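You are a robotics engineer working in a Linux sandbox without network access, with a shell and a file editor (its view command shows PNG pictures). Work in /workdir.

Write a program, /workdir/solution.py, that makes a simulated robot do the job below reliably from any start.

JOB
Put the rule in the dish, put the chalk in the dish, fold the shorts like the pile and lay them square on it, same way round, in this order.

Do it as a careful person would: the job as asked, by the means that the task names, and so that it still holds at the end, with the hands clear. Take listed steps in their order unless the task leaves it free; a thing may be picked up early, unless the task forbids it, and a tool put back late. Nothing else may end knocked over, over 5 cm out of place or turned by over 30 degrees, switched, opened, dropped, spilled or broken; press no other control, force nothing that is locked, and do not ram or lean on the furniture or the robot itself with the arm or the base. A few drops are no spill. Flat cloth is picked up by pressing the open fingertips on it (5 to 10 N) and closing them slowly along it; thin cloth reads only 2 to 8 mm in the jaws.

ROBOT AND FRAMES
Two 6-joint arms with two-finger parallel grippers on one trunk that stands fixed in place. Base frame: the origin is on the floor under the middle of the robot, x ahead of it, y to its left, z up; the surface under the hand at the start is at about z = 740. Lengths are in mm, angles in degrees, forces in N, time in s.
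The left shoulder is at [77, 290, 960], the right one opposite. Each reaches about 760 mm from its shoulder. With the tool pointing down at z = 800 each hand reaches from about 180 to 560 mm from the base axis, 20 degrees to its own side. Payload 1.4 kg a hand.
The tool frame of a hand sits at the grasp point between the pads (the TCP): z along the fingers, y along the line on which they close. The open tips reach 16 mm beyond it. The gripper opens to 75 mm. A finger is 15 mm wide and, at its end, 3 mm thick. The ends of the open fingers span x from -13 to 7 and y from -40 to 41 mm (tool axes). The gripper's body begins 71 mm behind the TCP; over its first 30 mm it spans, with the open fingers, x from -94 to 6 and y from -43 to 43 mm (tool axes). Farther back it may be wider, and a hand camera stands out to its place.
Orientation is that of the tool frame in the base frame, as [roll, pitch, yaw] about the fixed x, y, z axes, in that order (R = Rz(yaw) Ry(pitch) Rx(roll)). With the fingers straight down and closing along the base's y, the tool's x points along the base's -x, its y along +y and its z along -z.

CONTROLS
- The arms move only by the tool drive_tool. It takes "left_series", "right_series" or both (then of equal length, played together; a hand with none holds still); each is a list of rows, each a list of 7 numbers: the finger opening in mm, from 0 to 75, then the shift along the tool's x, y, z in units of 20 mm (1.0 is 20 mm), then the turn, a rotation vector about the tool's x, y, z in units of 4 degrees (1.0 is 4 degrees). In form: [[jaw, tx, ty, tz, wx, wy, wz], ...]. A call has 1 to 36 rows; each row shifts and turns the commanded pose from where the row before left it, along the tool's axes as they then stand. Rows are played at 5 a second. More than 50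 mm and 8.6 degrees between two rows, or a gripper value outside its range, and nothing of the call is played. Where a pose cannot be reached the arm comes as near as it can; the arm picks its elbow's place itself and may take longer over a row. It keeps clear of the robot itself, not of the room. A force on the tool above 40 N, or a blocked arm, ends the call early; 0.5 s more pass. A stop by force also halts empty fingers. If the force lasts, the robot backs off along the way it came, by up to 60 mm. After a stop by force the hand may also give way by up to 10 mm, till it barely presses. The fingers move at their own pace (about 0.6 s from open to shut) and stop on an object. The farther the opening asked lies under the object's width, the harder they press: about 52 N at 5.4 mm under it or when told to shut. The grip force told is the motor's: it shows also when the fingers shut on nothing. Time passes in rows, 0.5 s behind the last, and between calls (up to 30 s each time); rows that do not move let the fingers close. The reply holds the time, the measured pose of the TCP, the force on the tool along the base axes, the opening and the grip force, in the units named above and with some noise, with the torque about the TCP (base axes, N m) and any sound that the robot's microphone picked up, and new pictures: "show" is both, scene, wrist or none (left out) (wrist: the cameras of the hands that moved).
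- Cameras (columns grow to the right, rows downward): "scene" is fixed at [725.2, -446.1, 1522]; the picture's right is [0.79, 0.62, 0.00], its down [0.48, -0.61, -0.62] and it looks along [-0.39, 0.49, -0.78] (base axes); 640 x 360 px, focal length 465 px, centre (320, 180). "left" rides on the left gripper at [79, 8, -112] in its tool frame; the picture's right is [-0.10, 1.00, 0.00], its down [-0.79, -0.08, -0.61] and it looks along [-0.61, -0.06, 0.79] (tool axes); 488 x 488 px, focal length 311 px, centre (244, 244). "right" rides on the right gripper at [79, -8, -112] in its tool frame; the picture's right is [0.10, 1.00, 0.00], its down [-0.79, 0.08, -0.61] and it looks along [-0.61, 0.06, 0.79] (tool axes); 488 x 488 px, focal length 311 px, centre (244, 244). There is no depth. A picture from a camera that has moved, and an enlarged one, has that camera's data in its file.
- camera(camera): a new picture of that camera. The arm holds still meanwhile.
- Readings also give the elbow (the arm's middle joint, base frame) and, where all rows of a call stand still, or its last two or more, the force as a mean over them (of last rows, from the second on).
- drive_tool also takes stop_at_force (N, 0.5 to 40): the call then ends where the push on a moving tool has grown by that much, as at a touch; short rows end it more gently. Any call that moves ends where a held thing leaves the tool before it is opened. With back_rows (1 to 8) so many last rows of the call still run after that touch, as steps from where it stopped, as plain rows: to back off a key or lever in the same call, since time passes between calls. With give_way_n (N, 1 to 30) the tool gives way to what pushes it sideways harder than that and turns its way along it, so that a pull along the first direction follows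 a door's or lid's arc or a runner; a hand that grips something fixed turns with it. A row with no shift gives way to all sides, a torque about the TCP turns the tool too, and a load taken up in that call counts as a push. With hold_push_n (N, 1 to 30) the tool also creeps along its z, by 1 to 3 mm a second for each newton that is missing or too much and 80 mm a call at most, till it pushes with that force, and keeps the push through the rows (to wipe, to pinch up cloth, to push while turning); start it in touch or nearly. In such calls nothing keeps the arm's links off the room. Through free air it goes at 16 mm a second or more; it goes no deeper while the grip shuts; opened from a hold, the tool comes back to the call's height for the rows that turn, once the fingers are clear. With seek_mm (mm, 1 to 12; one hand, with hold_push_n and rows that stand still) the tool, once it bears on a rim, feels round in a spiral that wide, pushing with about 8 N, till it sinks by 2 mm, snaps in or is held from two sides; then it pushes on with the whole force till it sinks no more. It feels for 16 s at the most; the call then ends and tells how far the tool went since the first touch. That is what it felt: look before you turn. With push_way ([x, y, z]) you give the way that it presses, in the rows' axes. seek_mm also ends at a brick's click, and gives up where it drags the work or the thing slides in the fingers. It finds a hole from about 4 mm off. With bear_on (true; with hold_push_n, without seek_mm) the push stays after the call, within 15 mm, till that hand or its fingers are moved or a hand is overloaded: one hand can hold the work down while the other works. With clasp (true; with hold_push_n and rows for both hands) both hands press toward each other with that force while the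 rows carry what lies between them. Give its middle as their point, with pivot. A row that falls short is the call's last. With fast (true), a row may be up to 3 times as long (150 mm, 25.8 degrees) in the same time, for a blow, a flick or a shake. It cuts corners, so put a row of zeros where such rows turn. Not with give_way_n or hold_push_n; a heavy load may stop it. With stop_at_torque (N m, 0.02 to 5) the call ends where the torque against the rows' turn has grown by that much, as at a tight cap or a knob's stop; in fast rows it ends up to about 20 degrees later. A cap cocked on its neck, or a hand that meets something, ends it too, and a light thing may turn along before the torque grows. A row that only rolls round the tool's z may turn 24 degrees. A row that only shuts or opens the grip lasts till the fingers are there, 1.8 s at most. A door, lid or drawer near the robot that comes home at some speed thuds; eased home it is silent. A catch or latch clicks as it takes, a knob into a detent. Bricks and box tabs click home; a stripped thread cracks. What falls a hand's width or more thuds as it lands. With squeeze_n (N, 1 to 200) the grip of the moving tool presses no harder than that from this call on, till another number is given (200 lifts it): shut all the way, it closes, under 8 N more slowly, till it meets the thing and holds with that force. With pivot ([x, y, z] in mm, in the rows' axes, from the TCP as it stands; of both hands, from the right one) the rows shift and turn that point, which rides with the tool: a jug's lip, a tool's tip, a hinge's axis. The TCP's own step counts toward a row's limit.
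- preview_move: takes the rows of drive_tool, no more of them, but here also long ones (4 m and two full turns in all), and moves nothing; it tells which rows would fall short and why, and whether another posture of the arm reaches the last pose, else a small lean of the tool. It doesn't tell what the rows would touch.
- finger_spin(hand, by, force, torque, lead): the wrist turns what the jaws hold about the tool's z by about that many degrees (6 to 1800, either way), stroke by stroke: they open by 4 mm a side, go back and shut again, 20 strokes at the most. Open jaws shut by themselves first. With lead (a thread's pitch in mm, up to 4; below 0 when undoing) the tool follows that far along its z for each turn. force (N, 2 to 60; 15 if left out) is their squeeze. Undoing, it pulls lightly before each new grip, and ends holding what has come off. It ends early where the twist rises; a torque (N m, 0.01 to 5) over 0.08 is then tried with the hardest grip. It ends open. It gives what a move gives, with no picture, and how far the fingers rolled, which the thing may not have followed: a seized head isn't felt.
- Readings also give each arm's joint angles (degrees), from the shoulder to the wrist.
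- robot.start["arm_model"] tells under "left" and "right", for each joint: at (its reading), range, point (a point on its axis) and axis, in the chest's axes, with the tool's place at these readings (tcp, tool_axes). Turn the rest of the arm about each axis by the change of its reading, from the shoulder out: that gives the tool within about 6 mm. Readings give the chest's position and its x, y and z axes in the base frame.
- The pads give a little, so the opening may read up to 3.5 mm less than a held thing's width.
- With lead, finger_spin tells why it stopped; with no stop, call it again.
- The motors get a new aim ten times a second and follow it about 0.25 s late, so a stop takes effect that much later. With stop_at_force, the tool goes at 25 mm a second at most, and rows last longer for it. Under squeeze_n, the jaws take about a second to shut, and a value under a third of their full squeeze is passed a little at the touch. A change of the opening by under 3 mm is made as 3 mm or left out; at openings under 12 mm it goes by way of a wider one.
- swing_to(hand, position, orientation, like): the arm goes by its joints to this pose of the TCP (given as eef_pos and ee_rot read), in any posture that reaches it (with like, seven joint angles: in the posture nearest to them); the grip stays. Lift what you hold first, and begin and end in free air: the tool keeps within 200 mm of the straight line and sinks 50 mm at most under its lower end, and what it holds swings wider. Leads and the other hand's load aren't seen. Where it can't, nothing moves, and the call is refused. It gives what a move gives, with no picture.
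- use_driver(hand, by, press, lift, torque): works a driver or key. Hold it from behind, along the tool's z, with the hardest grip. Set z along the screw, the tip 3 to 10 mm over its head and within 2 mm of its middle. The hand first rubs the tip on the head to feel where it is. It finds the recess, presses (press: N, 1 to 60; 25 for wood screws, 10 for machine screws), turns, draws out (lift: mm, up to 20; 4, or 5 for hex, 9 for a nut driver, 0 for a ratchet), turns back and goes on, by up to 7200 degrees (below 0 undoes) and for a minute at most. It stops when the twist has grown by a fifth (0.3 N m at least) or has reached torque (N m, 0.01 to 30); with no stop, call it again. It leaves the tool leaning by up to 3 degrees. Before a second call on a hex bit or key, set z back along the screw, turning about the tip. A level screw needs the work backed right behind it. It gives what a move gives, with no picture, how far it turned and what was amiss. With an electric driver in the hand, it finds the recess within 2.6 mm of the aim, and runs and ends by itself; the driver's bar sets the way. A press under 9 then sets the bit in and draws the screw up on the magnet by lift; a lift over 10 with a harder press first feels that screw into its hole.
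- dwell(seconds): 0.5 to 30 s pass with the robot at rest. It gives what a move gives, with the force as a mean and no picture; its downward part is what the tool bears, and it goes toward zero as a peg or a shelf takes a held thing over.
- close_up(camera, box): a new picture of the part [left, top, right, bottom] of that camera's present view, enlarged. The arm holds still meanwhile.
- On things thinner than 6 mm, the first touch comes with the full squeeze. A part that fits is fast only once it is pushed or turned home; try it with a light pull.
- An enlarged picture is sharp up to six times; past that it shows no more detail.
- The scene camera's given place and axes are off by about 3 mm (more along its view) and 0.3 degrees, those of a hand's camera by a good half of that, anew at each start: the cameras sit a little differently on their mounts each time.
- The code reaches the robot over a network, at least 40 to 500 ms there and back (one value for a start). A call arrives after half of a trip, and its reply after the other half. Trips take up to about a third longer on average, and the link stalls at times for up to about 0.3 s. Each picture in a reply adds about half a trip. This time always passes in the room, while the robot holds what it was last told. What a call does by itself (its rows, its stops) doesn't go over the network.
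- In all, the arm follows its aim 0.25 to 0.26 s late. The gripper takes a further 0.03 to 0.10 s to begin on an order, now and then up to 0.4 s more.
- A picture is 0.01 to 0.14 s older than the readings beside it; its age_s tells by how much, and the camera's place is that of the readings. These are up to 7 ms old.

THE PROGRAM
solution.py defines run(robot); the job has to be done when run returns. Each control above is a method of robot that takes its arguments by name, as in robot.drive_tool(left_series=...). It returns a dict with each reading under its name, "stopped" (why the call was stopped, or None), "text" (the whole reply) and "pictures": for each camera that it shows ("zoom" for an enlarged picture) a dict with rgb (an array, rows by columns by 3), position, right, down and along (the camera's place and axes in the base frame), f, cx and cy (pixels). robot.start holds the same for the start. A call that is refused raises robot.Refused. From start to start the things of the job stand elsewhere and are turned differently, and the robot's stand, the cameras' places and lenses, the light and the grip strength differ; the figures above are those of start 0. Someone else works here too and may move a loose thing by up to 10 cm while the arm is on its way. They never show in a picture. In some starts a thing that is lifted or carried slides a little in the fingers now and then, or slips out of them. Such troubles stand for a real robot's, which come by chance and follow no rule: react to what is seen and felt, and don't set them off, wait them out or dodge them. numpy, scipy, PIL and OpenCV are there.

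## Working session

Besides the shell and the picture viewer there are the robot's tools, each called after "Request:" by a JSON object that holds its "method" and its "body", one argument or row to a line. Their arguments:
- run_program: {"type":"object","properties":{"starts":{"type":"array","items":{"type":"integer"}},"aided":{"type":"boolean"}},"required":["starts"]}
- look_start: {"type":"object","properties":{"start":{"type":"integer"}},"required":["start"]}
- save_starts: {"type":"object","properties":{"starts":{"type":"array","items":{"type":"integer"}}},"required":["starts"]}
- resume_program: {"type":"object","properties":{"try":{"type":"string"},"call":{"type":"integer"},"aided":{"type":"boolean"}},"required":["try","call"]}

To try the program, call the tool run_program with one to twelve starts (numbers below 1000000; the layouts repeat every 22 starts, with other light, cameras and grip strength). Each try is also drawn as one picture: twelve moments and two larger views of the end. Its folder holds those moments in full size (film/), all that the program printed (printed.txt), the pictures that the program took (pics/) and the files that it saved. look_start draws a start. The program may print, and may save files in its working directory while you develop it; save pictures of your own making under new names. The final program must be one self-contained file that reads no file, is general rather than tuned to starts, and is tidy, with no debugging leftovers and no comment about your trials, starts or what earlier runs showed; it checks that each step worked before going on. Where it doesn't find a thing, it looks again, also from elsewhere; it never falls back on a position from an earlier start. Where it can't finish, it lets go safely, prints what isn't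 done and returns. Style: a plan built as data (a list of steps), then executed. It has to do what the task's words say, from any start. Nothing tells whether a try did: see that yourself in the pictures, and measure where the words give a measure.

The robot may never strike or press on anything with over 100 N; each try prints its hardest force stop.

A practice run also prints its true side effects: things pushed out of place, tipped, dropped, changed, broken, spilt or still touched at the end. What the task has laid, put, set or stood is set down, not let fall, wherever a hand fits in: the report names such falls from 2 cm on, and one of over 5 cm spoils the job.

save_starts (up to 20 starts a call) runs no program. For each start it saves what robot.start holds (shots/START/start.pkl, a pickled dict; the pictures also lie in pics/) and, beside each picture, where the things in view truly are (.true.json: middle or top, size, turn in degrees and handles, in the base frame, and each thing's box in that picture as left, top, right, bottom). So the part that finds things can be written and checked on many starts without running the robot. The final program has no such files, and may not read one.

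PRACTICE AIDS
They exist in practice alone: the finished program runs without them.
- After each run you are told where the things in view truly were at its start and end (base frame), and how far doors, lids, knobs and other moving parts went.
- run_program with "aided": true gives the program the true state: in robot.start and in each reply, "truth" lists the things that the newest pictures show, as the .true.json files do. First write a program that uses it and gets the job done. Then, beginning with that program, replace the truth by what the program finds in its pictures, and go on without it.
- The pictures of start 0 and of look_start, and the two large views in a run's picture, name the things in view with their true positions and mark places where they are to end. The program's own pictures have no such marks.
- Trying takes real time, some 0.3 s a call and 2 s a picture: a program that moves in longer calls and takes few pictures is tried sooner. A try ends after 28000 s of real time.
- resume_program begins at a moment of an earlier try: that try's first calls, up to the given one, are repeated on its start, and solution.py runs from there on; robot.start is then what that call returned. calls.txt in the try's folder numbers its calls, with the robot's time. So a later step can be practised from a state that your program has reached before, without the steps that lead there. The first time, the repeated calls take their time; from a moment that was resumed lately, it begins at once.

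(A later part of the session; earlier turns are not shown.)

View /workdir/view/s.png

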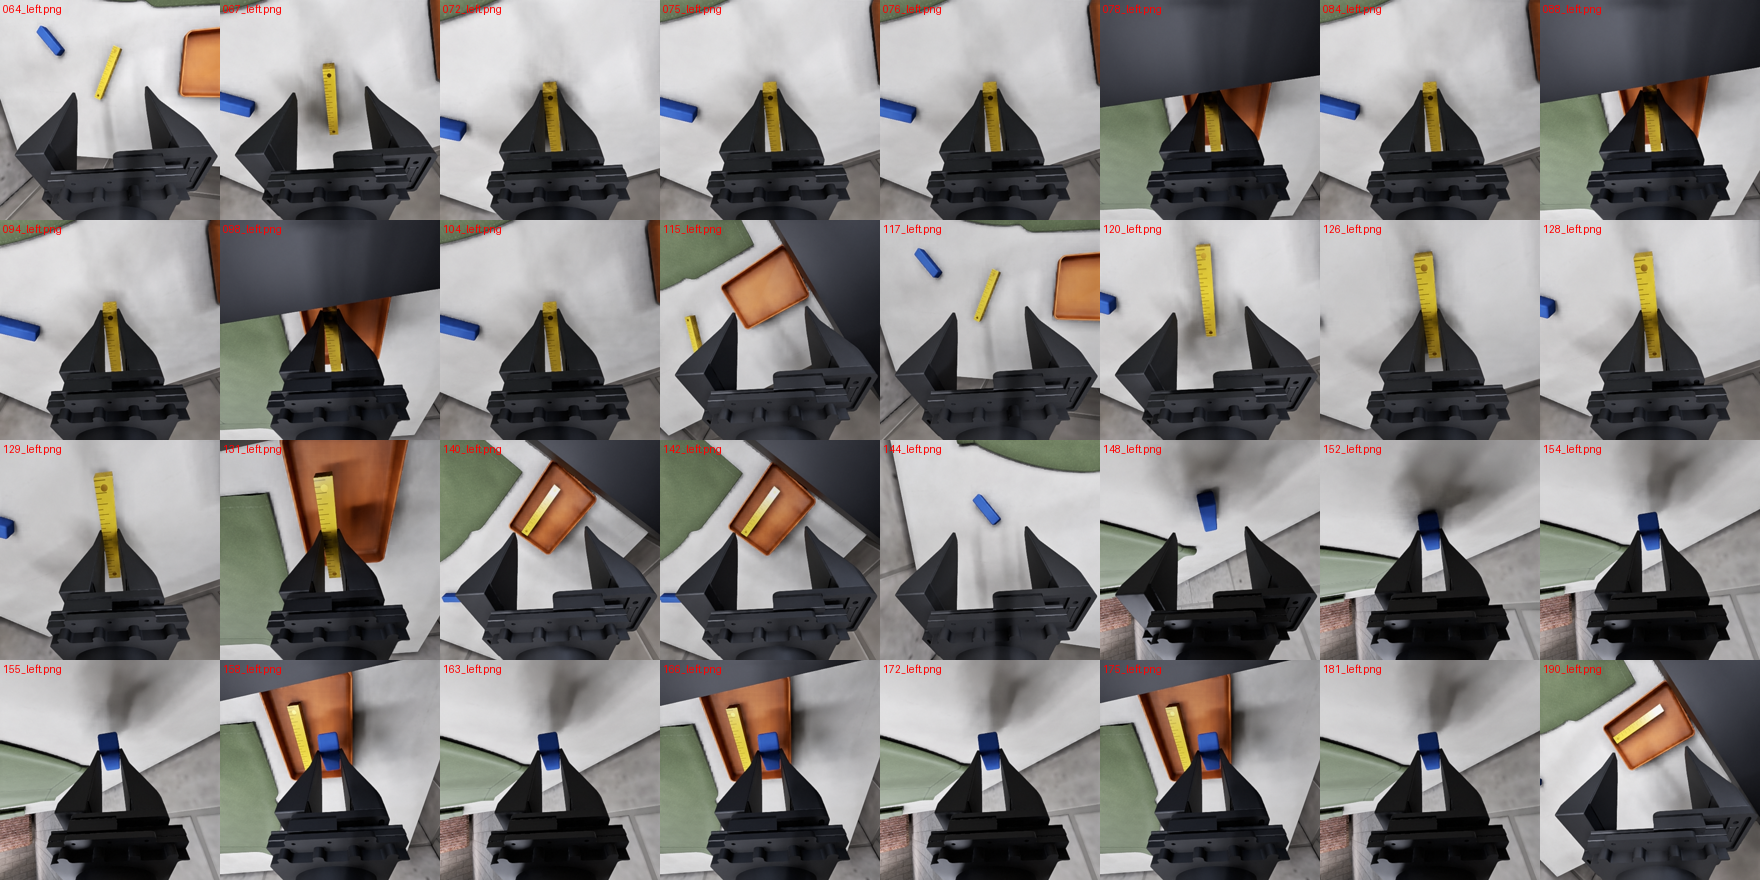

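```bash
cd /workdir && ls src dev | head -120 && wc -l src/*.py && cat src/c_vision.py
```

```text
dev:
F.npy
bal.py
ct.py
devlib.py
e1.py
e10.py
e11.py
e12.py
e13.py
e14.py
e15.py
e16.py
e17.py
e18.py
e19.py
e2.py
e20.py
e21.py
e22.py
e23.py
e24.py
e25.py
e26.py
e27.py
e28.py
e29.py
e3.py
e30.py
e31.py
e4.py
e40.py
e41.py
e42.py
e43.py
e44.py
e45.py
e46.py
e47.py
e48.py
e49.py
e5.py
e50.py
e51.py
e52.py
e53.py
e54.py
e55.py
e6.py
e7.py
e8.py
e9.py
endfilm.py
ends.py
fin.py
j058.txt
j066.txt
j069.txt
j075.txt
j076.txt
j077.txt
j091.txt
judge.py
kin.py
last.py
layouts.pkl
lib.py
lint.py
mk.sh
off.py
ol.py
ortho.py
outline.npy
outline2.npy
p1.py
pics.py
poses.pkl
poses2.pkl
pv.py
r1.py
s1.py
s1c.py
s1d.py
s2.py
score.py
sheet.py
src_037
src_039
src_040
src_041
src_042
src_049
src_050
src_054
src_056
src_057
src_061
src_066
src_066b
src_067
src_069
src_075
src_077
src_078
src_091
src_work_backup
sum.sh
t1.py
t10.py
t100.py
t101.py
t102.py
t103.py
t104.py
t11.py
t12.py
t13.py
t14.py
t15.py
t16.py
  135 src/a_head.py
  187 src/b_arm.py
  268 src/c_vision.py
  114 src/d_hands.py
  227 src/e_things.py
  225 src/f_cloth.py
  156 src/g_pile.py
   44 src/h_plan.py
 1356 total
# ---------------------------------------------------------------- pictures

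Rim = namedtuple('Rim', 'points normals slopes blur')


class FixedCamera:
    """The scene camera: its error is a small shift and turn."""

    spread = np.r_[[3.] * 3, np.radians([.3] * 3)]
    jitter = spread / 100

    def __init__(self):
        self.error, self.tints = np.zeros(6), []

    def camera_chain(self, place):
        return free_screws(place), np.zeros(6)


def whitened(rgb, tints):
    """A picture scaled so that the table is white. tints gathers what a camera's pictures tell of its colour cast."""
    image = cv2.GaussianBlur(rgb.astype(np.float32), (0, 0), .9)
    pale, blown = image.min(-1), image > 248
    sound = pale * (cv2.dilate(rgb.max(-1), np.ones((5, 5))) < 252)
    table = image[sound >= max(np.percentile(sound, 94), .67 * np.percentile(pale, 97))]
    if len(table) > 300:
        tints.append(np.median(table / table.mean(1, keepdims=True), axis=0))
    image /= np.median(tints or [[1, 1, 1]], axis=0)
    image = np.where(blown, image.max(-1, keepdims=True), image)      # a blown-out channel is the brightest one
    return image / np.float32(np.percentile(image.min(-1), 97))


class Sight:
    """A picture, sorted into cloth, bare table and bright colours, with its camera's true place."""

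    def __init__(self, picture, holder, balls):
        self.holder, self.slack = holder, np.zeros(6)
        self.focal, self.centre = picture['f'], np.array([picture['cx'], picture['cy']])
        self.read_place = np.array(picture['position'])
        self.read_axes = np.c_[picture['right'], picture['down'], picture['along']]
        screws, self.sag = holder.camera_chain(self.read_place)
        self.screws = np.r_[screws, free_screws(self.read_place)]
        self.correct()

        image = whitened(picture['rgb'], holder.tints)
        self.hue, self.saturation, self.value = cv2.split(cv2.cvtColor(image, cv2.COLOR_RGB2HSV))
        self.cloth = self.coloured(CLOTH_HUES, .16, .08) & (self.saturation < .7)
        robot = np.zeros(self.cloth.shape, np.uint8)
        for (right, down, depth), radius in zip((balls[:, :3] - self.read_place) @ self.read_axes, balls[:, 3]):
            if depth > radius:
                middle = self.centre + self.focal * np.array([right, down]) / depth
                cv2.circle(robot, middle.astype(int).tolist(), int(self.focal * radius / depth), 1, -1)
        self.bare = (self.saturation < .2) & (self.value > .36) & ~self.coloured(CLOTH_HUES, .06) & (robot == 0)

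    def correct(self):
        turn, shift, _ = chain(self.screws, np.r_[self.holder.error + self.sag, self.slack])
        self.place, self.axes = turn @ self.read_place + shift, turn @ self.read_axes

    def coloured(self, hues, saturation, value=.15):
        mask = (self.hue >= hues[0]) & (self.hue < hues[1]) & (self.saturation > saturation) & (self.value > value)
        return cv2.morphologyEx(mask.astype(np.uint8), cv2.MORPH_OPEN, np.ones((3, 3))) > 0

    def mask(self, thing):
        """The pixels of a thing. The rule is glossy: a pale patch amid the dish is a glare on it."""
        mask = self.coloured(thing.hues, .42, thing.dimmest)
        if thing == RULE:
            amid = binary_fill_holes(self.coloured((0, RULE.hues[1]), .42))
            mask |= amid & (self.value > .7) & (self.saturation <= .42) & ((self.hue > 36) | (self.saturation < .2))
        return cv2.morphologyEx(mask.astype(np.uint8), cv2.MORPH_CLOSE, np.ones((5, 5))) > 0

    def ground(self, pixels, z):
        """Where the rays through these pixels meet the level z."""
        rays = raised((pixels + .5 - self.centre) / self.focal, 1.) @ self.axes.T
        return self.place[:2] + rays[..., :2] * (z - self.place[2]) / np.minimum(rays[..., 2:], -.01)

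    def pixels(self, points):
        seen = (points - self.place) @ self.axes
        return self.centre - .5 + self.focal * seen[..., :2] / np.maximum(seen[..., 2:], 1.)

    @staticmethod
    def at(mask, pixels):
        column, row = np.moveaxis(np.round(pixels).astype(int), -1, 0)
        inside = (row >= 0) & (row < mask.shape[0]) & (column >= 0) & (column < mask.shape[1])
        return inside & mask[row * inside, column * inside]

    def rim(self, z, doubt=2.5, radius=3.):
        """Where cloth borders on the bare table, for rounded edges at height z, give or take doubt."""
        pixels, outward = [np.zeros((0, 2))], [np.zeros((0, 2))]
        for contour in cv2.findContours(self.cloth.astype(np.uint8), cv2.RETR_LIST, cv2.CHAIN_APPROX_NONE)[0]:
            if len(contour) > 60:
                line = gaussian_filter1d(contour[:, 0].astype(float), 2.5, axis=0, mode='wrap')
                normal = (np.roll(line, -2, 0) - np.roll(line, 2, 0))[:, ::-1] * [-1, 1]
                normal /= norm(normal)[:, None] + 1e-9
                clear = self.at(self.bare, line + 4 * normal) | self.at(self.bare, line + 7 * normal)
                pixels.append((line + .5 * normal)[clear][::3])
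                outward.append(normal[clear][::3])
        pixels, outward = np.vstack(pixels), np.vstack(outward)
        points = self.ground(pixels, z)
        normals = (self.ground(pixels + outward[:, ::-1] * [-1, 1], z) - points)[:, ::-1] * [-1, 1]
        normals /= norm(normals)[:, None] + 1e-9
        grain = ((self.ground(pixels + outward, z) - points) * normals).sum(1)
        normals *= np.sign(grain)[:, None]
        slopes = ((points - self.place[:2]) * normals).sum(1) / (self.place[2] - z)
        points = points - normals * (radius * (np.hypot(1, slopes) - 1))[:, None]
        blur = np.sqrt(1 + (.6 * grain) ** 2 + (doubt * slopes) ** 2)
        good = (np.abs(slopes) < 2.5) & (np.abs(grain) < 6)
        return Rim(points[good], normals[good], slopes[good], blur[good])

    def box(self, thing, z=TABLE):
        """The frame of a thing that stands at height z, if the picture shows all of it."""
        contours = cv2.findContours(self.mask(thing).astype(np.uint8), cv2.RETR_EXTERNAL, cv2.CHAIN_APPROX_SIMPLE)[0]
        parts = sorted(contours, key=cv2.contourArea, reverse=True)[:3]
        for contour in parts + [np.vstack(parts[:count]) for count in range(2, len(parts) + 1)]:
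            hull = cv2.convexHull(contour)[:, 0]
            low, high = (self.ground(hull, level).astype(np.float32) for level in (z, z + thing.height))
            area, shared = cv2.intersectConvexConvex(low, high)
            if area > 0:
                middle, (length, width), angle = cv2.minAreaRect(shared)
                if length < width:
                    length, width, angle = width, length, angle + 90
                frame = Frame(middle, wrap(angle, 180))
                if shared[:, 0, 0].min() < PLATE[0] - 10 and .75 * thing.length < length < thing.length:
                    frame, length = frame.moved(u=(length - thing.length) / 2), thing.length    # end under the plate
                if (-14 < length - thing.length < 10 and abs(width - thing.width) < 9
                        and (WORKSPACE[0] < middle).all() and (middle < WORKSPACE[1]).all()):
                    return frame
        return None

    def shows(self, thing, frame):
        """Whether the thing's colour is seen along much of the place where it is thought to lie."""
        line = frame.world(np.linspace([-thing.length / 2, 0], [thing.length / 2, 0], 20))
        return self.at(self.mask(thing), self.pixels(raised(line, TABLE + thing.height * .7))).mean() > .55

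    def agrees(self, thing, frame):
        """Whether the picture shows no bare table where the thing is thought to stand, and it nowhere else."""
        half = np.array([thing.length, thing.width]) / 2
        inner = frame.world(np.mgrid[-1:1:15j, -1:1:15j].reshape(2, -1).T * (half - 8))
        pixels = np.argwhere(self.mask(thing))[::7, ::-1]
        beyond = np.min([(np.abs(frame.local(self.ground(pixels, z))) - half).max(1)
                         for z in (TABLE, TABLE + thing.height / 2, TABLE + thing.height)], axis=0)
        bare = self.at(self.bare & ~self.mask(RULE), self.pixels(raised(inner, TABLE + thing.height)))
        return len(pixels) > 50 and ((beyond > 9) & (beyond < 120)).mean() < .02 and bare.mean() < .03


def pairs(rim, points, normals, gate):
    """For each point of a rim, the nearest given point that faces the same way, and whether it is near."""
    distance, nearest = cKDTree(np.c_[points, normals * gate * 1.5]).query(np.c_[rim.points, rim.normals * gate * 1.5])
    return nearest, distance < gate + 6


def calibrate(sights, within=None, gates=(50, 40, 30, 20, 12, 8, 5, 5)):
    """Finds the errors of arms and scene camera that make all sights agree on the cloth's outline."""
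    holders = list(dict.fromkeys(sight.holder for sight in sights))
    parts = [holder.error for holder in holders] + [sight.slack for sight in sights]
    spread = np.concatenate([holder.spread for holder in holders] + [sight.holder.jitter for sight in sights])
    columns = np.split(np.arange(len(spread)), np.cumsum([len(part) for part in parts])[:-1])
    for gate in gates:
        views = []
        for index, sight in enumerate(sights):
            rim = sight.rim(TABLE + 4)
            if within is not None:
                rim = Rim(*(part[within(rim.points)] for part in rim))
            if len(rim.points) > 10:
                plane = raised(rim.normals, rim.slopes)
                own = np.r_[columns[holders.index(sight.holder)], columns[len(holders) + index]]
                effects = np.zeros((len(plane), len(spread)))
                effects[:, own] = np.c_[np.cross(raised(rim.points, TABLE + 4), plane), plane] @ sight.screws.T
                views.append((rim, effects))
        matrix, pull = np.diag(spread ** -2), -np.concatenate(parts) / spread ** 2
        for index, (rim, effects) in enumerate(views):
            for other, other_effects in views[:index]:
                nearest, near = pairs(rim, other.points, other.normals, gate)
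                misses = ((rim.points - other.points[nearest]) * rim.normals).sum(1)
                noise = rim.blur ** 2 + other.blur[nearest] ** 2
                weights = near / (noise + misses ** 2 * noise / (noise + gate ** 2 / 9)) / (3 * len(views))
                rows = effects - other_effects[nearest]
                matrix += rows.T @ (rows * weights[:, None])
                pull -= rows.T @ (misses * weights)
        change = np.linalg.solve(matrix, pull)
        for part, own in zip(parts, columns):
            part += change[own]
        for sight in sights:
            sight.correct()


def patches(sights, z=TABLE + 4, cell=2.):
    """The outlines of the patches of cloth that the sights show at height z, the largest first."""
    plan = np.stack(np.meshgrid(*(np.arange(low, high, cell) for low, high in WORKSPACE.T)), -1)
    points, votes = raised(plan, z), 0.
    for sight in sights:
        pixels = sight.pixels(points)
        sharpness = (sight.focal * (sight.place[2] - z) / norm(points - sight.place) ** 2) ** 2
        votes += sharpness * (sight.at(sight.cloth, pixels) * 1. - sight.at(sight.bare, pixels))
    mask = cv2.morphologyEx((votes > 0).astype(np.uint8), cv2.MORPH_OPEN, np.ones((5, 5)))
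    contours = sorted(cv2.findContours(mask, cv2.RETR_EXTERNAL, cv2.CHAIN_APPROX_NONE)[0], key=cv2.contourArea)
    return [WORKSPACE[0] + cell * gaussian_filter1d(contour[:, 0].astype(float), 1.5, axis=0, mode='wrap')
            for contour in contours[::-1] if cv2.contourArea(contour) * cell ** 2 > 15000]


def outward(outline):
    """The outward normals of a closed outline."""
    normals = (np.roll(outline, -3, 0) - np.roll(outline, 3, 0))[:, ::-1] * [-1, 1]
    return normals / norm(normals)[:, None] * np.sign((normals * (outline - outline.mean(0))).sum())


def straight(first, last):
    """The points of a straight edge and its normals, which point to its left."""
    points = np.linspace(first, last, int(norm(np.subtract(last, first)) / 2) + 2)
    return points, np.tile(Frame(first, heading(points[1] - points[0])).v, (len(points), 1))


def track(sights, frame, edges, z, doubt=2.5, rise=1., least_slope=-3., first_gate=40., trust=(40., 40., 10.)):
    """Moves a frame till its edges (points, normals) lie on the rims of cloth that the sights show.

    The edges lie at height z, all of them give or take rise, each one give or take doubt.
    trust is how far the frame's u, v and angle may be off beforehand.
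    Returns the frame, how unsure these three still are, and the edges' height.
    """
    points, normals = (np.vstack(part) for part in zip(*edges))
    rim = Rim(*(np.concatenate(part) for part in zip(*(sight.rim(z, doubt) for sight in sights))))
    rim = Rim(*(part[rim.slopes > least_slope] for part in rim))
    moved, prior = np.zeros(4), np.diag(np.r_[trust, rise] ** -2.)
    for gate in np.geomspace(first_gate, 5, 9):
        seen = rim._replace(points=frame.local(rim.points - moved[3] * rim.slopes[:, None] * rim.normals),
                            normals=rim.normals @ frame.axes.T)
        nearest, near = pairs(seen, points, normals, gate)
        on, facing = points[nearest], normals[nearest]
        misses = ((seen.points - on) * facing).sum(1)
        weights = near / (rim.blur ** 2 + misses ** 2 * rim.blur ** 2 / (rim.blur ** 2 + gate ** 2 / 9)) / 10
        rows = np.c_[facing, np.radians(on[:, 0] * facing[:, 1] - on[:, 1] * facing[:, 0]), rim.slopes]
        unsure = np.linalg.inv(prior + rows.T @ (rows * weights[:, None]))
        change = unsure @ (rows.T @ (misses * weights) - prior @ moved)
        frame, moved = frame.moved(*change[:3]), moved + change
    return frame, np.sqrt(np.diag(unsure))[:3], z + moved[3]


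class Shorts:
    """The shape of shorts that lie open, in a frame at the crotch with u toward the waist."""

    def __init__(self, outline):
        tree, middle = cKDTree(outline), outline.mean(0)

        def lopsided(guess):
            frame = Frame(middle, guess[0]).moved(v=guess[1])
            return np.minimum(tree.query(frame.world(frame.local(outline[::4]) * [1, -1]))[0], 20).mean()

        first = min(((angle, 0.) for angle in range(-90, 90, 3)), key=lopsided)
        fit = minimize(lopsided, first, method='Nelder-Mead', options=dict(initial_simplex=first + 3 * np.eye(3, 2)))
        frame = Frame(middle, fit.x[0]).moved(v=fit.x[1])
        local = frame.local(outline)
        self.frame = frame.moved(u=local[np.abs(local[:, 1]) < 4, 0].min())
        self.points = self.frame.local(outline)
        self.normals = outward(self.points)
        self.waist = np.median(self.points[(self.normals[:, 0] > .9) & (np.abs(self.points[:, 1]) < 150), 0])
        self.width = np.abs(self.points[:, 1]).max()
        seam = self.points[(self.normals[:, 1] > .6) & (self.points[:, 1] > self.width / 2)]
        self.seam = seam[np.argsort(seam[:, 0])]
        self.hem = self.seam[0, 0]
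        self.lie_open = fit.fun < 6 and self.hem < -80 and abs(self.frame.angle) < 35

    def side(self, u):
        """How far the left side seam lies from the middle line."""
        return np.interp(u, *self.seam.T)

    def right_half(self):
        keep = self.points[:, 1] < -110
        return self.points[keep], self.normals[keep]
```

```bash
cd /workdir && cat src/a_head.py src/e_things.py src/h_plan.py
```

```text
"""Puts the rule and the chalk in the dish, folds the shorts like the pile and lays them on it.

Lengths are in mm. Angles of hands and things are in degrees, joint angles in radians. All
poses are true poses in the base frame: the arms' joint offsets are found first, from pictures.
"""
from collections import namedtuple
from itertools import product

import cv2
import numpy as np
from scipy.ndimage import binary_fill_holes, gaussian_filter1d
from scipy.optimize import least_squares, minimize
from scipy.spatial import cKDTree
from scipy.spatial.transform import Rotation

TABLE = 740.                   # height of the table top
WORKSPACE = np.array([[120., -1100.], [960., 520.]])
PLATE = (180., 885.)           # the robot's mounting plate, with a margin: below this x and this z
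FINGER = 16.                   # how far the fingertips reach beyond the TCP
UP = np.array([0., 0., 1.])
SIDES = ('left', 'right')

Pose = namedtuple('Pose', 'tip axes jaw')
Thing = namedtuple('Thing', 'name hues dimmest length width height')

RULE = Thing('rule', (37, 62), .15, 125., 16., 22.)
CHALK = Thing('chalk', (200, 245), .15, 75., 22., 22.)
DISH = Thing('dish', (0, 34), .28, 170., 120., 28.)      # dimmer orange is only its reflection on the robot
CLOTH_HUES = (62, 125)
DISH_FLOOR = 4.                # above the table
GRIP_HEIGHT = 6.               # of the fingertips above a small thing's foot
FINGER_SWEEP = (20., 36.)      # the room that the open fingers need to each side, along and across a small thing
FINGER_ROOM = 34.              # that a finger needs between the shorts and the dish
TOW_ROOM = 500.                # that a tow needs between the spine of the shorts and that of the pile
TOW_REACH = 695.               # how far from its foot an arm can hold cloth with the hand leaning out
TRAILER_LENGTH = 195.          # towed shorts follow the grip like a trailer of this length,
TRAILER_SKEW = 8.              # which runs straight when pulled by this much off their diagonal,
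TRAILER_CLIMB = -6.2           # and turns by this much as it climbs the pile
TOW_AIMS = {640: (-1, -2, -1.5),    # shift and turn from the pile's frame that make up for the give of the cloth,
            680: (-5, 6, -1.2)}     # by how far from the arm's foot the tow ends
TOW_WARP = .25                 # for each degree of their widest swing, the shorts trail this much farther behind
HEM_CLEARANCE = -45.           # the grip crosses the pile's spine this near its end, so the hems miss that corner
EDGE_BITE = dict(left=41, right=44)      # cloth between the open fingers; more of it rolls up as they close
FOLDING_PLACE = (445, -28), -5     # with the crotch here and so turned, both hands reach both sides of the fold
CARRY_HEIGHT = 44.             # by which a small thing is lifted
UPRIGHT_REACH = 480.           # how far from its foot an arm takes a small thing with the fingers down
SPARE_STRETCH = 25.            # an arm with less left misreads its forces, and strays from its readings as it moves

# Poses in free air, as fingertip x, y, z and yaw, pitch, roll. The survey's bend each joint both ways.
PARKED = dict(left=(290, 300, 1000, 0, 12, 0), right=(270, -600, 980, -50, 12, 0))
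SURVEY = dict(
    left=[(290, 30, 1040, 25, -35, -45), (260, 10, 1070, 50, -15, -30), (290, -40, 1070, -65, 25, 30),
          (310, 20, 840, -50, 40, -30), (430, -40, 920, -145, -35, 35), (560, 70, 870, -115, 30, 40),
          (450, 110, 1060, -130, 5, 25), (300, 250, 990, -95, 30, 25)],
    right=[(280, -360, 950, -10, 0, 20), (260, -20, 880, -5, 5, -15), (250, -160, 940, 110, -35, -35),
           (520, -210, 870, 90, 5, 0), (410, -380, 940, 90, -25, -25), (510, -380, 1060, 95, 10, -30),
           (500, -220, 980, -80, 0, 15), (350, -260, 960, -115, -20, 40)])


class Failed(Exception):
    """A step that cannot be finished."""


# ---------------------------------------------------------------- geometry

def wrap(angle, full=360.):
    return (angle + full / 2) % full - full / 2


def heading(vector):
    return np.degrees(np.arctan2(vector[1], vector[0]))


def norm(vectors):
    return np.linalg.norm(vectors, axis=-1)


def raised(points, z):
    """Points of the plan at height z."""
    points = np.asarray(points, float)
    return np.concatenate([points, np.broadcast_to(z, points.shape[:-1])[..., None]], -1)


def tool_axes(yaw, pitch=0., roll=0.):
    """Fingers down and closing across yaw; pitch leans the tips along yaw, roll to its left."""
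    angles = np.stack(np.broadcast_arrays(yaw, roll, np.negative(pitch)), -1)
    return Rotation.from_euler('ZXY', angles, degrees=True).as_matrix() @ np.diag([-1., 1., -1.])


def backed(pose, back=0., up=0., jaw=None):
    """A pose drawn back along the fingers and raised."""
    return Pose(pose.tip - back * pose.axes[:, 2] + up * UP, pose.axes, jaw)


def shifted(pose, shift, up=0.):
    """A pose moved along the table and raised."""
    return pose._replace(tip=pose.tip + raised(shift, up))


def chain(screws, amounts):
    """The rigid motion (turn, shift) of a chain of joints, and where its screws then lie."""
    turn, shift, moved = np.eye(3), np.zeros(3), []
    for screw, amount in zip(screws, amounts):
        axis, slide = screw[:3], screw[3:]
        moved.append(np.r_[turn @ axis, turn @ slide + np.cross(shift, turn @ axis)])
        step = Rotation.from_rotvec(axis * amount).as_matrix()
        shift = shift + turn @ ((np.eye(3) - step) @ np.cross(axis, slide) if axis.any() else slide * amount)
        turn = turn @ step
    return turn, shift, np.array(moved)


def free_screws(centre):
    """Three slides and three turns about a point."""
    return np.block([[np.zeros((3, 3)), np.eye(3)], [np.eye(3), np.cross(centre, np.eye(3))]])


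class Frame:
    """A place and a direction on the table: u runs along the direction, v to its left."""

    def __init__(self, origin, angle):
        self.origin, self.angle = np.array(origin, float), float(angle)
        self.u = np.array([np.cos(np.radians(angle)), np.sin(np.radians(angle))])
        self.v = np.array([-self.u[1], self.u[0]])
        self.axes = np.array([self.u, self.v])

    def world(self, points):
        return self.origin + np.asarray(points, float) @ self.axes

    def local(self, points):
        return (np.asarray(points, float)[..., :2] - self.origin) @ self.axes.T

    def moved(self, u=0., v=0., turn=0.):
        return Frame(self.world([u, v]), self.angle + turn)


# ---------------------------------------------------------------- looking the table over

class Job:
    """The hands, and what is known of the table."""

    def __init__(self, robot):
        self.hands = Hands(robot)
        self.places = {}      # last seen frame of each small thing
        self.in_dish = []     # those that have been put in the dish
        self.snags = []       # where the fingers met something else than they were to take
        self.shorts = None    # their shape
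        self.frame = None     # where they lie
        self.grips = {}       # where the hands are to take them
        self.pile = None


def look_at_corners(hands, outline, inset=110):
    sights = []
    for side, sign in zip(SIDES, (1, -1)):
        for ahead in (-1, 1):
            corner = raised(outline[(outline @ [ahead, sign]).argmax()], TABLE)
            sights += hands.look_at(side, corner, [-inset * ahead, -inset * sign, 330])
        hands.park(side)
    return sights


def survey(job):
    """Looks the table over from many postures, which also tells how far the arms' readings are off."""
    hands = job.hands
    hands.park(*SIDES)
    sights = hands.look('scene', *SIDES)
    for side in SIDES:
        for view in SURVEY[side]:
            hands.travel(**{side: Pose(np.array(view[:3]), tool_axes(*view[3:]), 75)})
            sights += hands.look(side)
        hands.park(side)
    calibrate(sights)
    for inset in (110, 200):
        outline = next(iter(patches(sights)), None)
        if outline is None:
            raise Failed('no cloth is to be seen')
        sights += look_at_corners(hands, outline, inset)
        tree = cKDTree(patches(sights)[0])
        calibrate(sights, lambda points: tree.query(points)[0] < 15, (12, 8, 5, 5))
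        job.shorts = Shorts(patches(sights)[0])
        if job.shorts.lie_open:
            job.frame = job.shorts.frame
            for thing in (RULE, CHALK, DISH):
                job.places[thing] = spot(sights, thing)
            return
    raise Failed('the shorts do not lie open and flat with their legs toward the robot')


# ---------------------------------------------------------------- rule and chalk

Hold = namedtuple('Hold', 'pitch along crowding')


def spot(sights, thing, z=TABLE):
    """Where the nearest of the sights that show a thing whole has it, or None."""
    seen = [(norm(raised(frame.origin, z) - sight.place) / sight.focal, frame)
            for sight in sights for frame in [sight.box(thing, z)] if frame]
    return min(seen, key=lambda pair: pair[0])[1] if seen else None


def find(job, *things):
    """Looks for things with the empty left hand where they were last seen, then with the scene camera too all over."""
    found = {}
    for thing in things:
        last = job.places[thing]
        targets = [(last.origin, [])] if last else []
        targets += [((x, y), ['scene']) for y in (200, -50) for x in (330, 600)]
        views = list(product(targets, ([-80, 0, 330], [60, -130, 330])))
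        while thing not in found:
            if not views:
                raise Failed(f'the {thing.name} is not to be seen')
            (target, cameras), offset = views.pop(0)
            sights = job.hands.look_at('left', raised(target, TABLE), offset) + job.hands.look(*cameras)
            found.update({other: frame for other in things for frame in [spot(sights, other)] if frame})
    job.places.update(found)


def border(job, thing):
    """Points all round a thing, where it was last seen."""
    corners = np.array([[1, 1], [1, -1], [-1, -1], [-1, 1]]) * [thing.length / 2, thing.width / 2]
    return job.places[thing].world(np.linspace(corners, np.roll(corners, 1, 0), 40).reshape(-1, 2))


def within_dish(job, thing):
    """A thing's border in the frame of the dish, or None if it does not lie within it."""
    points = job.places[DISH].local(border(job, thing))
    return points if (np.abs(points) < [DISH.length / 2 + 5, DISH.width / 2 + 3]).all() else None


def grasp(arm, frame, z, alongs, pitch=0., obstacles=np.zeros((0, 2))):
    """The least leaning pose whose fingers close across frame, clear of obstacles, and how it holds what is there."""
    choices = []
    for way in (frame, frame.moved(turn=180)):
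        for along in alongs:
            tip = raised(way.world([along, 0]), z)
            lean = arm.lean(tip, way.angle, pitch, level=3., bent=40., floor=z + 20)
            if lean:
                pose = Pose(tip, tool_axes(way.angle, *lean), None)
                twist = np.degrees(arm.solve(tip, pose.axes)[0][5])
                fingers = way.moved(along - lean[0] / 5)
                crowding = (FINGER_SWEEP - np.abs(fingers.local(obstacles))).min(1).max(initial=0)
                cost = (lean[0] - pitch) ** 2 + 3 * lean[1] ** 2 + 2 * along ** 2 + (twist / 8) ** 2
                choices.append((cost + 300 * crowding ** 2, pose, Hold(lean[0], along, crowding)))
    if not choices:
        raise Failed(f'the left hand cannot reach {frame.origin.round()}')
    return min(choices, key=lambda choice: choice[0])[1:]


def lift(hands, thing, obstacles, fussy):
    """Lifts the gripped thing, and tells whether it is fit to be carried.

    One that shifts in the fingers may catch on the dish's rim. If fussy, it is only drawn toward
    where the hand can take it upright.
    """
    arm = hands.arms['left']
    gripped, pose = hands.look('left')[0].mask(thing), backed(hands.aimed('left'), 0, CARRY_HEIGHT)
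    if hands.move(dict(left=[pose]), 15.) or not hands.holds('left', 10):
        return False
    lifted = hands.look('left')[0].mask(thing)
    if not fussy or (gripped & lifted).sum() >= .7 * (gripped | lifted).sum():
        return True
    by = min(norm(pose.tip[:2] - arm.base) - UPRIGHT_REACH, norm(obstacles - pose.tip[:2]).min() - thing.length)
    hands.move(dict(left=[shifted(pose, np.clip(by, 0, 90) * arm.inward(pose.tip)[:2])]), 15.)
    return False


def pick_up(job, thing, fussy):
    """Closes in on a thing under the hand's eye and lifts it. Tells how it is held, or None."""
    hands, arm = job.hands, job.hands.arms['left']
    alongs = np.linspace(-1, 1, 7) * (thing.length / 2 - 12)
    floor = TABLE + (0 if within_dish(job, thing) is None else DISH_FLOOR)
    obstacles = np.vstack([border(job, other) for other, place in job.places.items() if place and other != thing]
                          + job.snags)
    for _ in range(4):
        aimed = job.places[thing]
        pose, hold = grasp(arm, aimed, floor + GRIP_HEIGHT, alongs, obstacles=obstacles)
        tilt = abs(pose.axes[2, 1])
        hands.travel(left=arm.eased(backed(pose, 60, 60, 75)))
        hands.move(dict(left=[backed(pose, 20, 20 + 40 * tilt)]), rest=2)
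        sight = hands.look('left')[0]
        job.places[thing] = sight.box(thing, floor) or aimed
        if norm(job.places[thing].origin - aimed.origin) < 12:
            break
    if not sight.shows(thing, job.places[thing]) or (floor > TABLE and hold.crowding > 5):
        return None
    opening = thing.width + 28 - 12 * tilt
    pose = Pose(pose.tip + raised(job.places[thing].origin - aimed.origin, 0), pose.axes, opening)
    hands.settle(left=backed(pose, 0, 24 + tilt * opening / 2, opening))
    if not hands.move(dict(left=[backed(pose, 0, tilt * opening / 3)]), 10., stop_at_force=25):
        hands.grip('left', 0, 7, squeeze_n=30)
        if thing.width - 5 < arm.width < max(thing.width, thing.height) + 1.5:
            return hold if lift(hands, thing, obstacles, fussy) else None
    job.snags.append(pose.tip[:2])
    return None


def lower_into_dish(job, thing, side, hold):
    """Carries the held thing low over the table and lowers it lengthwise into one side of the dish."""
    hands, arm = job.hands, job.hands.arms['left']
    start = hands.aimed('left')
    far_end = raised(job.places[thing].u, 0) @ start.axes * (thing.length / 2 + abs(hold.along))

    def dip(pose):
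        """How much lower than the grip an end of the thing hangs."""
        return abs(pose.axes[2] @ far_end)

    for _ in range(3):
        dish = job.places[DISH]
        outward_by = np.clip(PLATE[0] + DISH.length / 2 - dish.origin[0], 0, (DISH.length - thing.length) / 2 - 10)
        place = dish.moved(outward_by, side * DISH.width / 5.2)
        pose = grasp(arm, place, TABLE + DISH_FLOOR + GRIP_HEIGHT, [hold.along], hold.pitch)[0]
        swing = map(arm.true, arm.between(start, backed(pose, 0, CARRY_HEIGHT + dip(pose)), 4, True))
        way = [backed(key, 0, max(start.tip[2] + dip(key) - key.tip[2], 0)) for key in swing]
        if hands.move(dict(left=way[1:]), 22., by_joints=True, rest=2) or not hands.holds('left', 10):
            return
        if hands.look('left')[0].agrees(DISH, dish):
            job.places[thing] = place
            hands.settle(12., left=backed(pose, 0, 14 + dip(pose)))
            if dip(pose) > 4:
                # Held lightly, a slanting thing swivels flat in the fingers as its low end meets the dish.
                hands.move(dict(left=[backed(pose, 0, 3)]), 6., squeeze_n=6)
            return
        if hands.move(dict(left=way[-2::-1]), 22., by_joints=True):
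            return
        watched = hands.look_at('right', raised(dish.origin, TABLE), [40, -280, 330]) + hands.look('scene', 'left')
        job.places[DISH] = spot(watched, DISH) or dish
        hands.park('right')


def put_in_dish(job, thing, leave_room):
    """Puts a thing in the dish, clear of what is there. With leave_room, it has to end in one half of it.

    What slips out of the fingers is sought and set down anew, even from within the dish if they fit in there.
    """
    hands, dropped = job.hands, False
    for attempt in range(9):
        find(job, DISH, thing, *job.in_dish)
        points = within_dish(job, thing)
        if points is not None and not dropped and not (leave_room and points[:, 1].min() < 0 < points[:, 1].max()):
            job.in_dish.append(thing)
            return
        taken = sum(job.places[DISH].local(job.places[other].origin)[1] for other in job.in_dish)
        hold = pick_up(job, thing, fussy=attempt < 4)
        if hold:
            lower_into_dish(job, thing, -1 if taken >= 0 else 1, hold)
        dropped = hold and not hands.holds('left', 10)
        if hands.holds('left', 10):
            hands.touch('left', 4)
        hands.grip('left', max(hands.jaws['left'], thing.width + 12))
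        hands.withdraw('left')
    raise Failed(f'the {thing.name} does not get into the dish')


def check_dish(job):
    """Makes sure that what was put in the dish still lies there."""
    find(job, DISH, *job.in_dish)
    job.hands.park('left')
    for thing in job.in_dish:
        if within_dish(job, thing) is None:
            raise Failed(f'the {thing.name} is no longer in the dish')


# ---------------------------------------------------------------- the plan

Step = namedtuple('Step', 'words action arguments', defaults=[()])

PLAN = [
    Step('look the table over', survey),
    Step('put the rule in the dish', put_in_dish, (RULE, True)),
    Step('put the chalk in the dish', put_in_dish, (CHALK, False)),
    Step('make room at the side of the shorts', make_room),
    Step('fold the shorts lengthwise', fold_lengthwise),
    Step('check that fold', locate_halved),
    Step('measure the pile', measure_pile),
    Step('make way for the tow', make_way),
    Step('fold the shorts across', fold_across),
    Step('check that fold', locate_folded),
    Step('lay the shorts on the pile', lay_on_pile),
    Step('check the pile', check_pile),
    Step('check the dish', check_dish),
]


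def let_go(hands):
    """Sets down whatever is held, and takes the hands away."""
    for side in SIDES:
        try:
            if hands.holds(side):
                hands.touch(side, 4)
                hands.grip(side, min(hands.arms[side].width + 25, 75))
            if hands.pose(side).tip[2] < TABLE + 120:
                hands.withdraw(side)
        except (Failed, hands.robot.Refused) as trouble:
            print(f'The {side} hand is not clear: {trouble}')


def run(robot):
    job = Job(robot)
    for index, step in enumerate(PLAN):
        try:
            step.action(job, *step.arguments)
        except (Failed, robot.Refused) as trouble:
            print(f'Stopped, because {trouble}. Not done: ' + '; '.join(step.words for step in PLAN[index:]) + '.')
            let_go(job.hands)
            return
    print('The job is done.')
```

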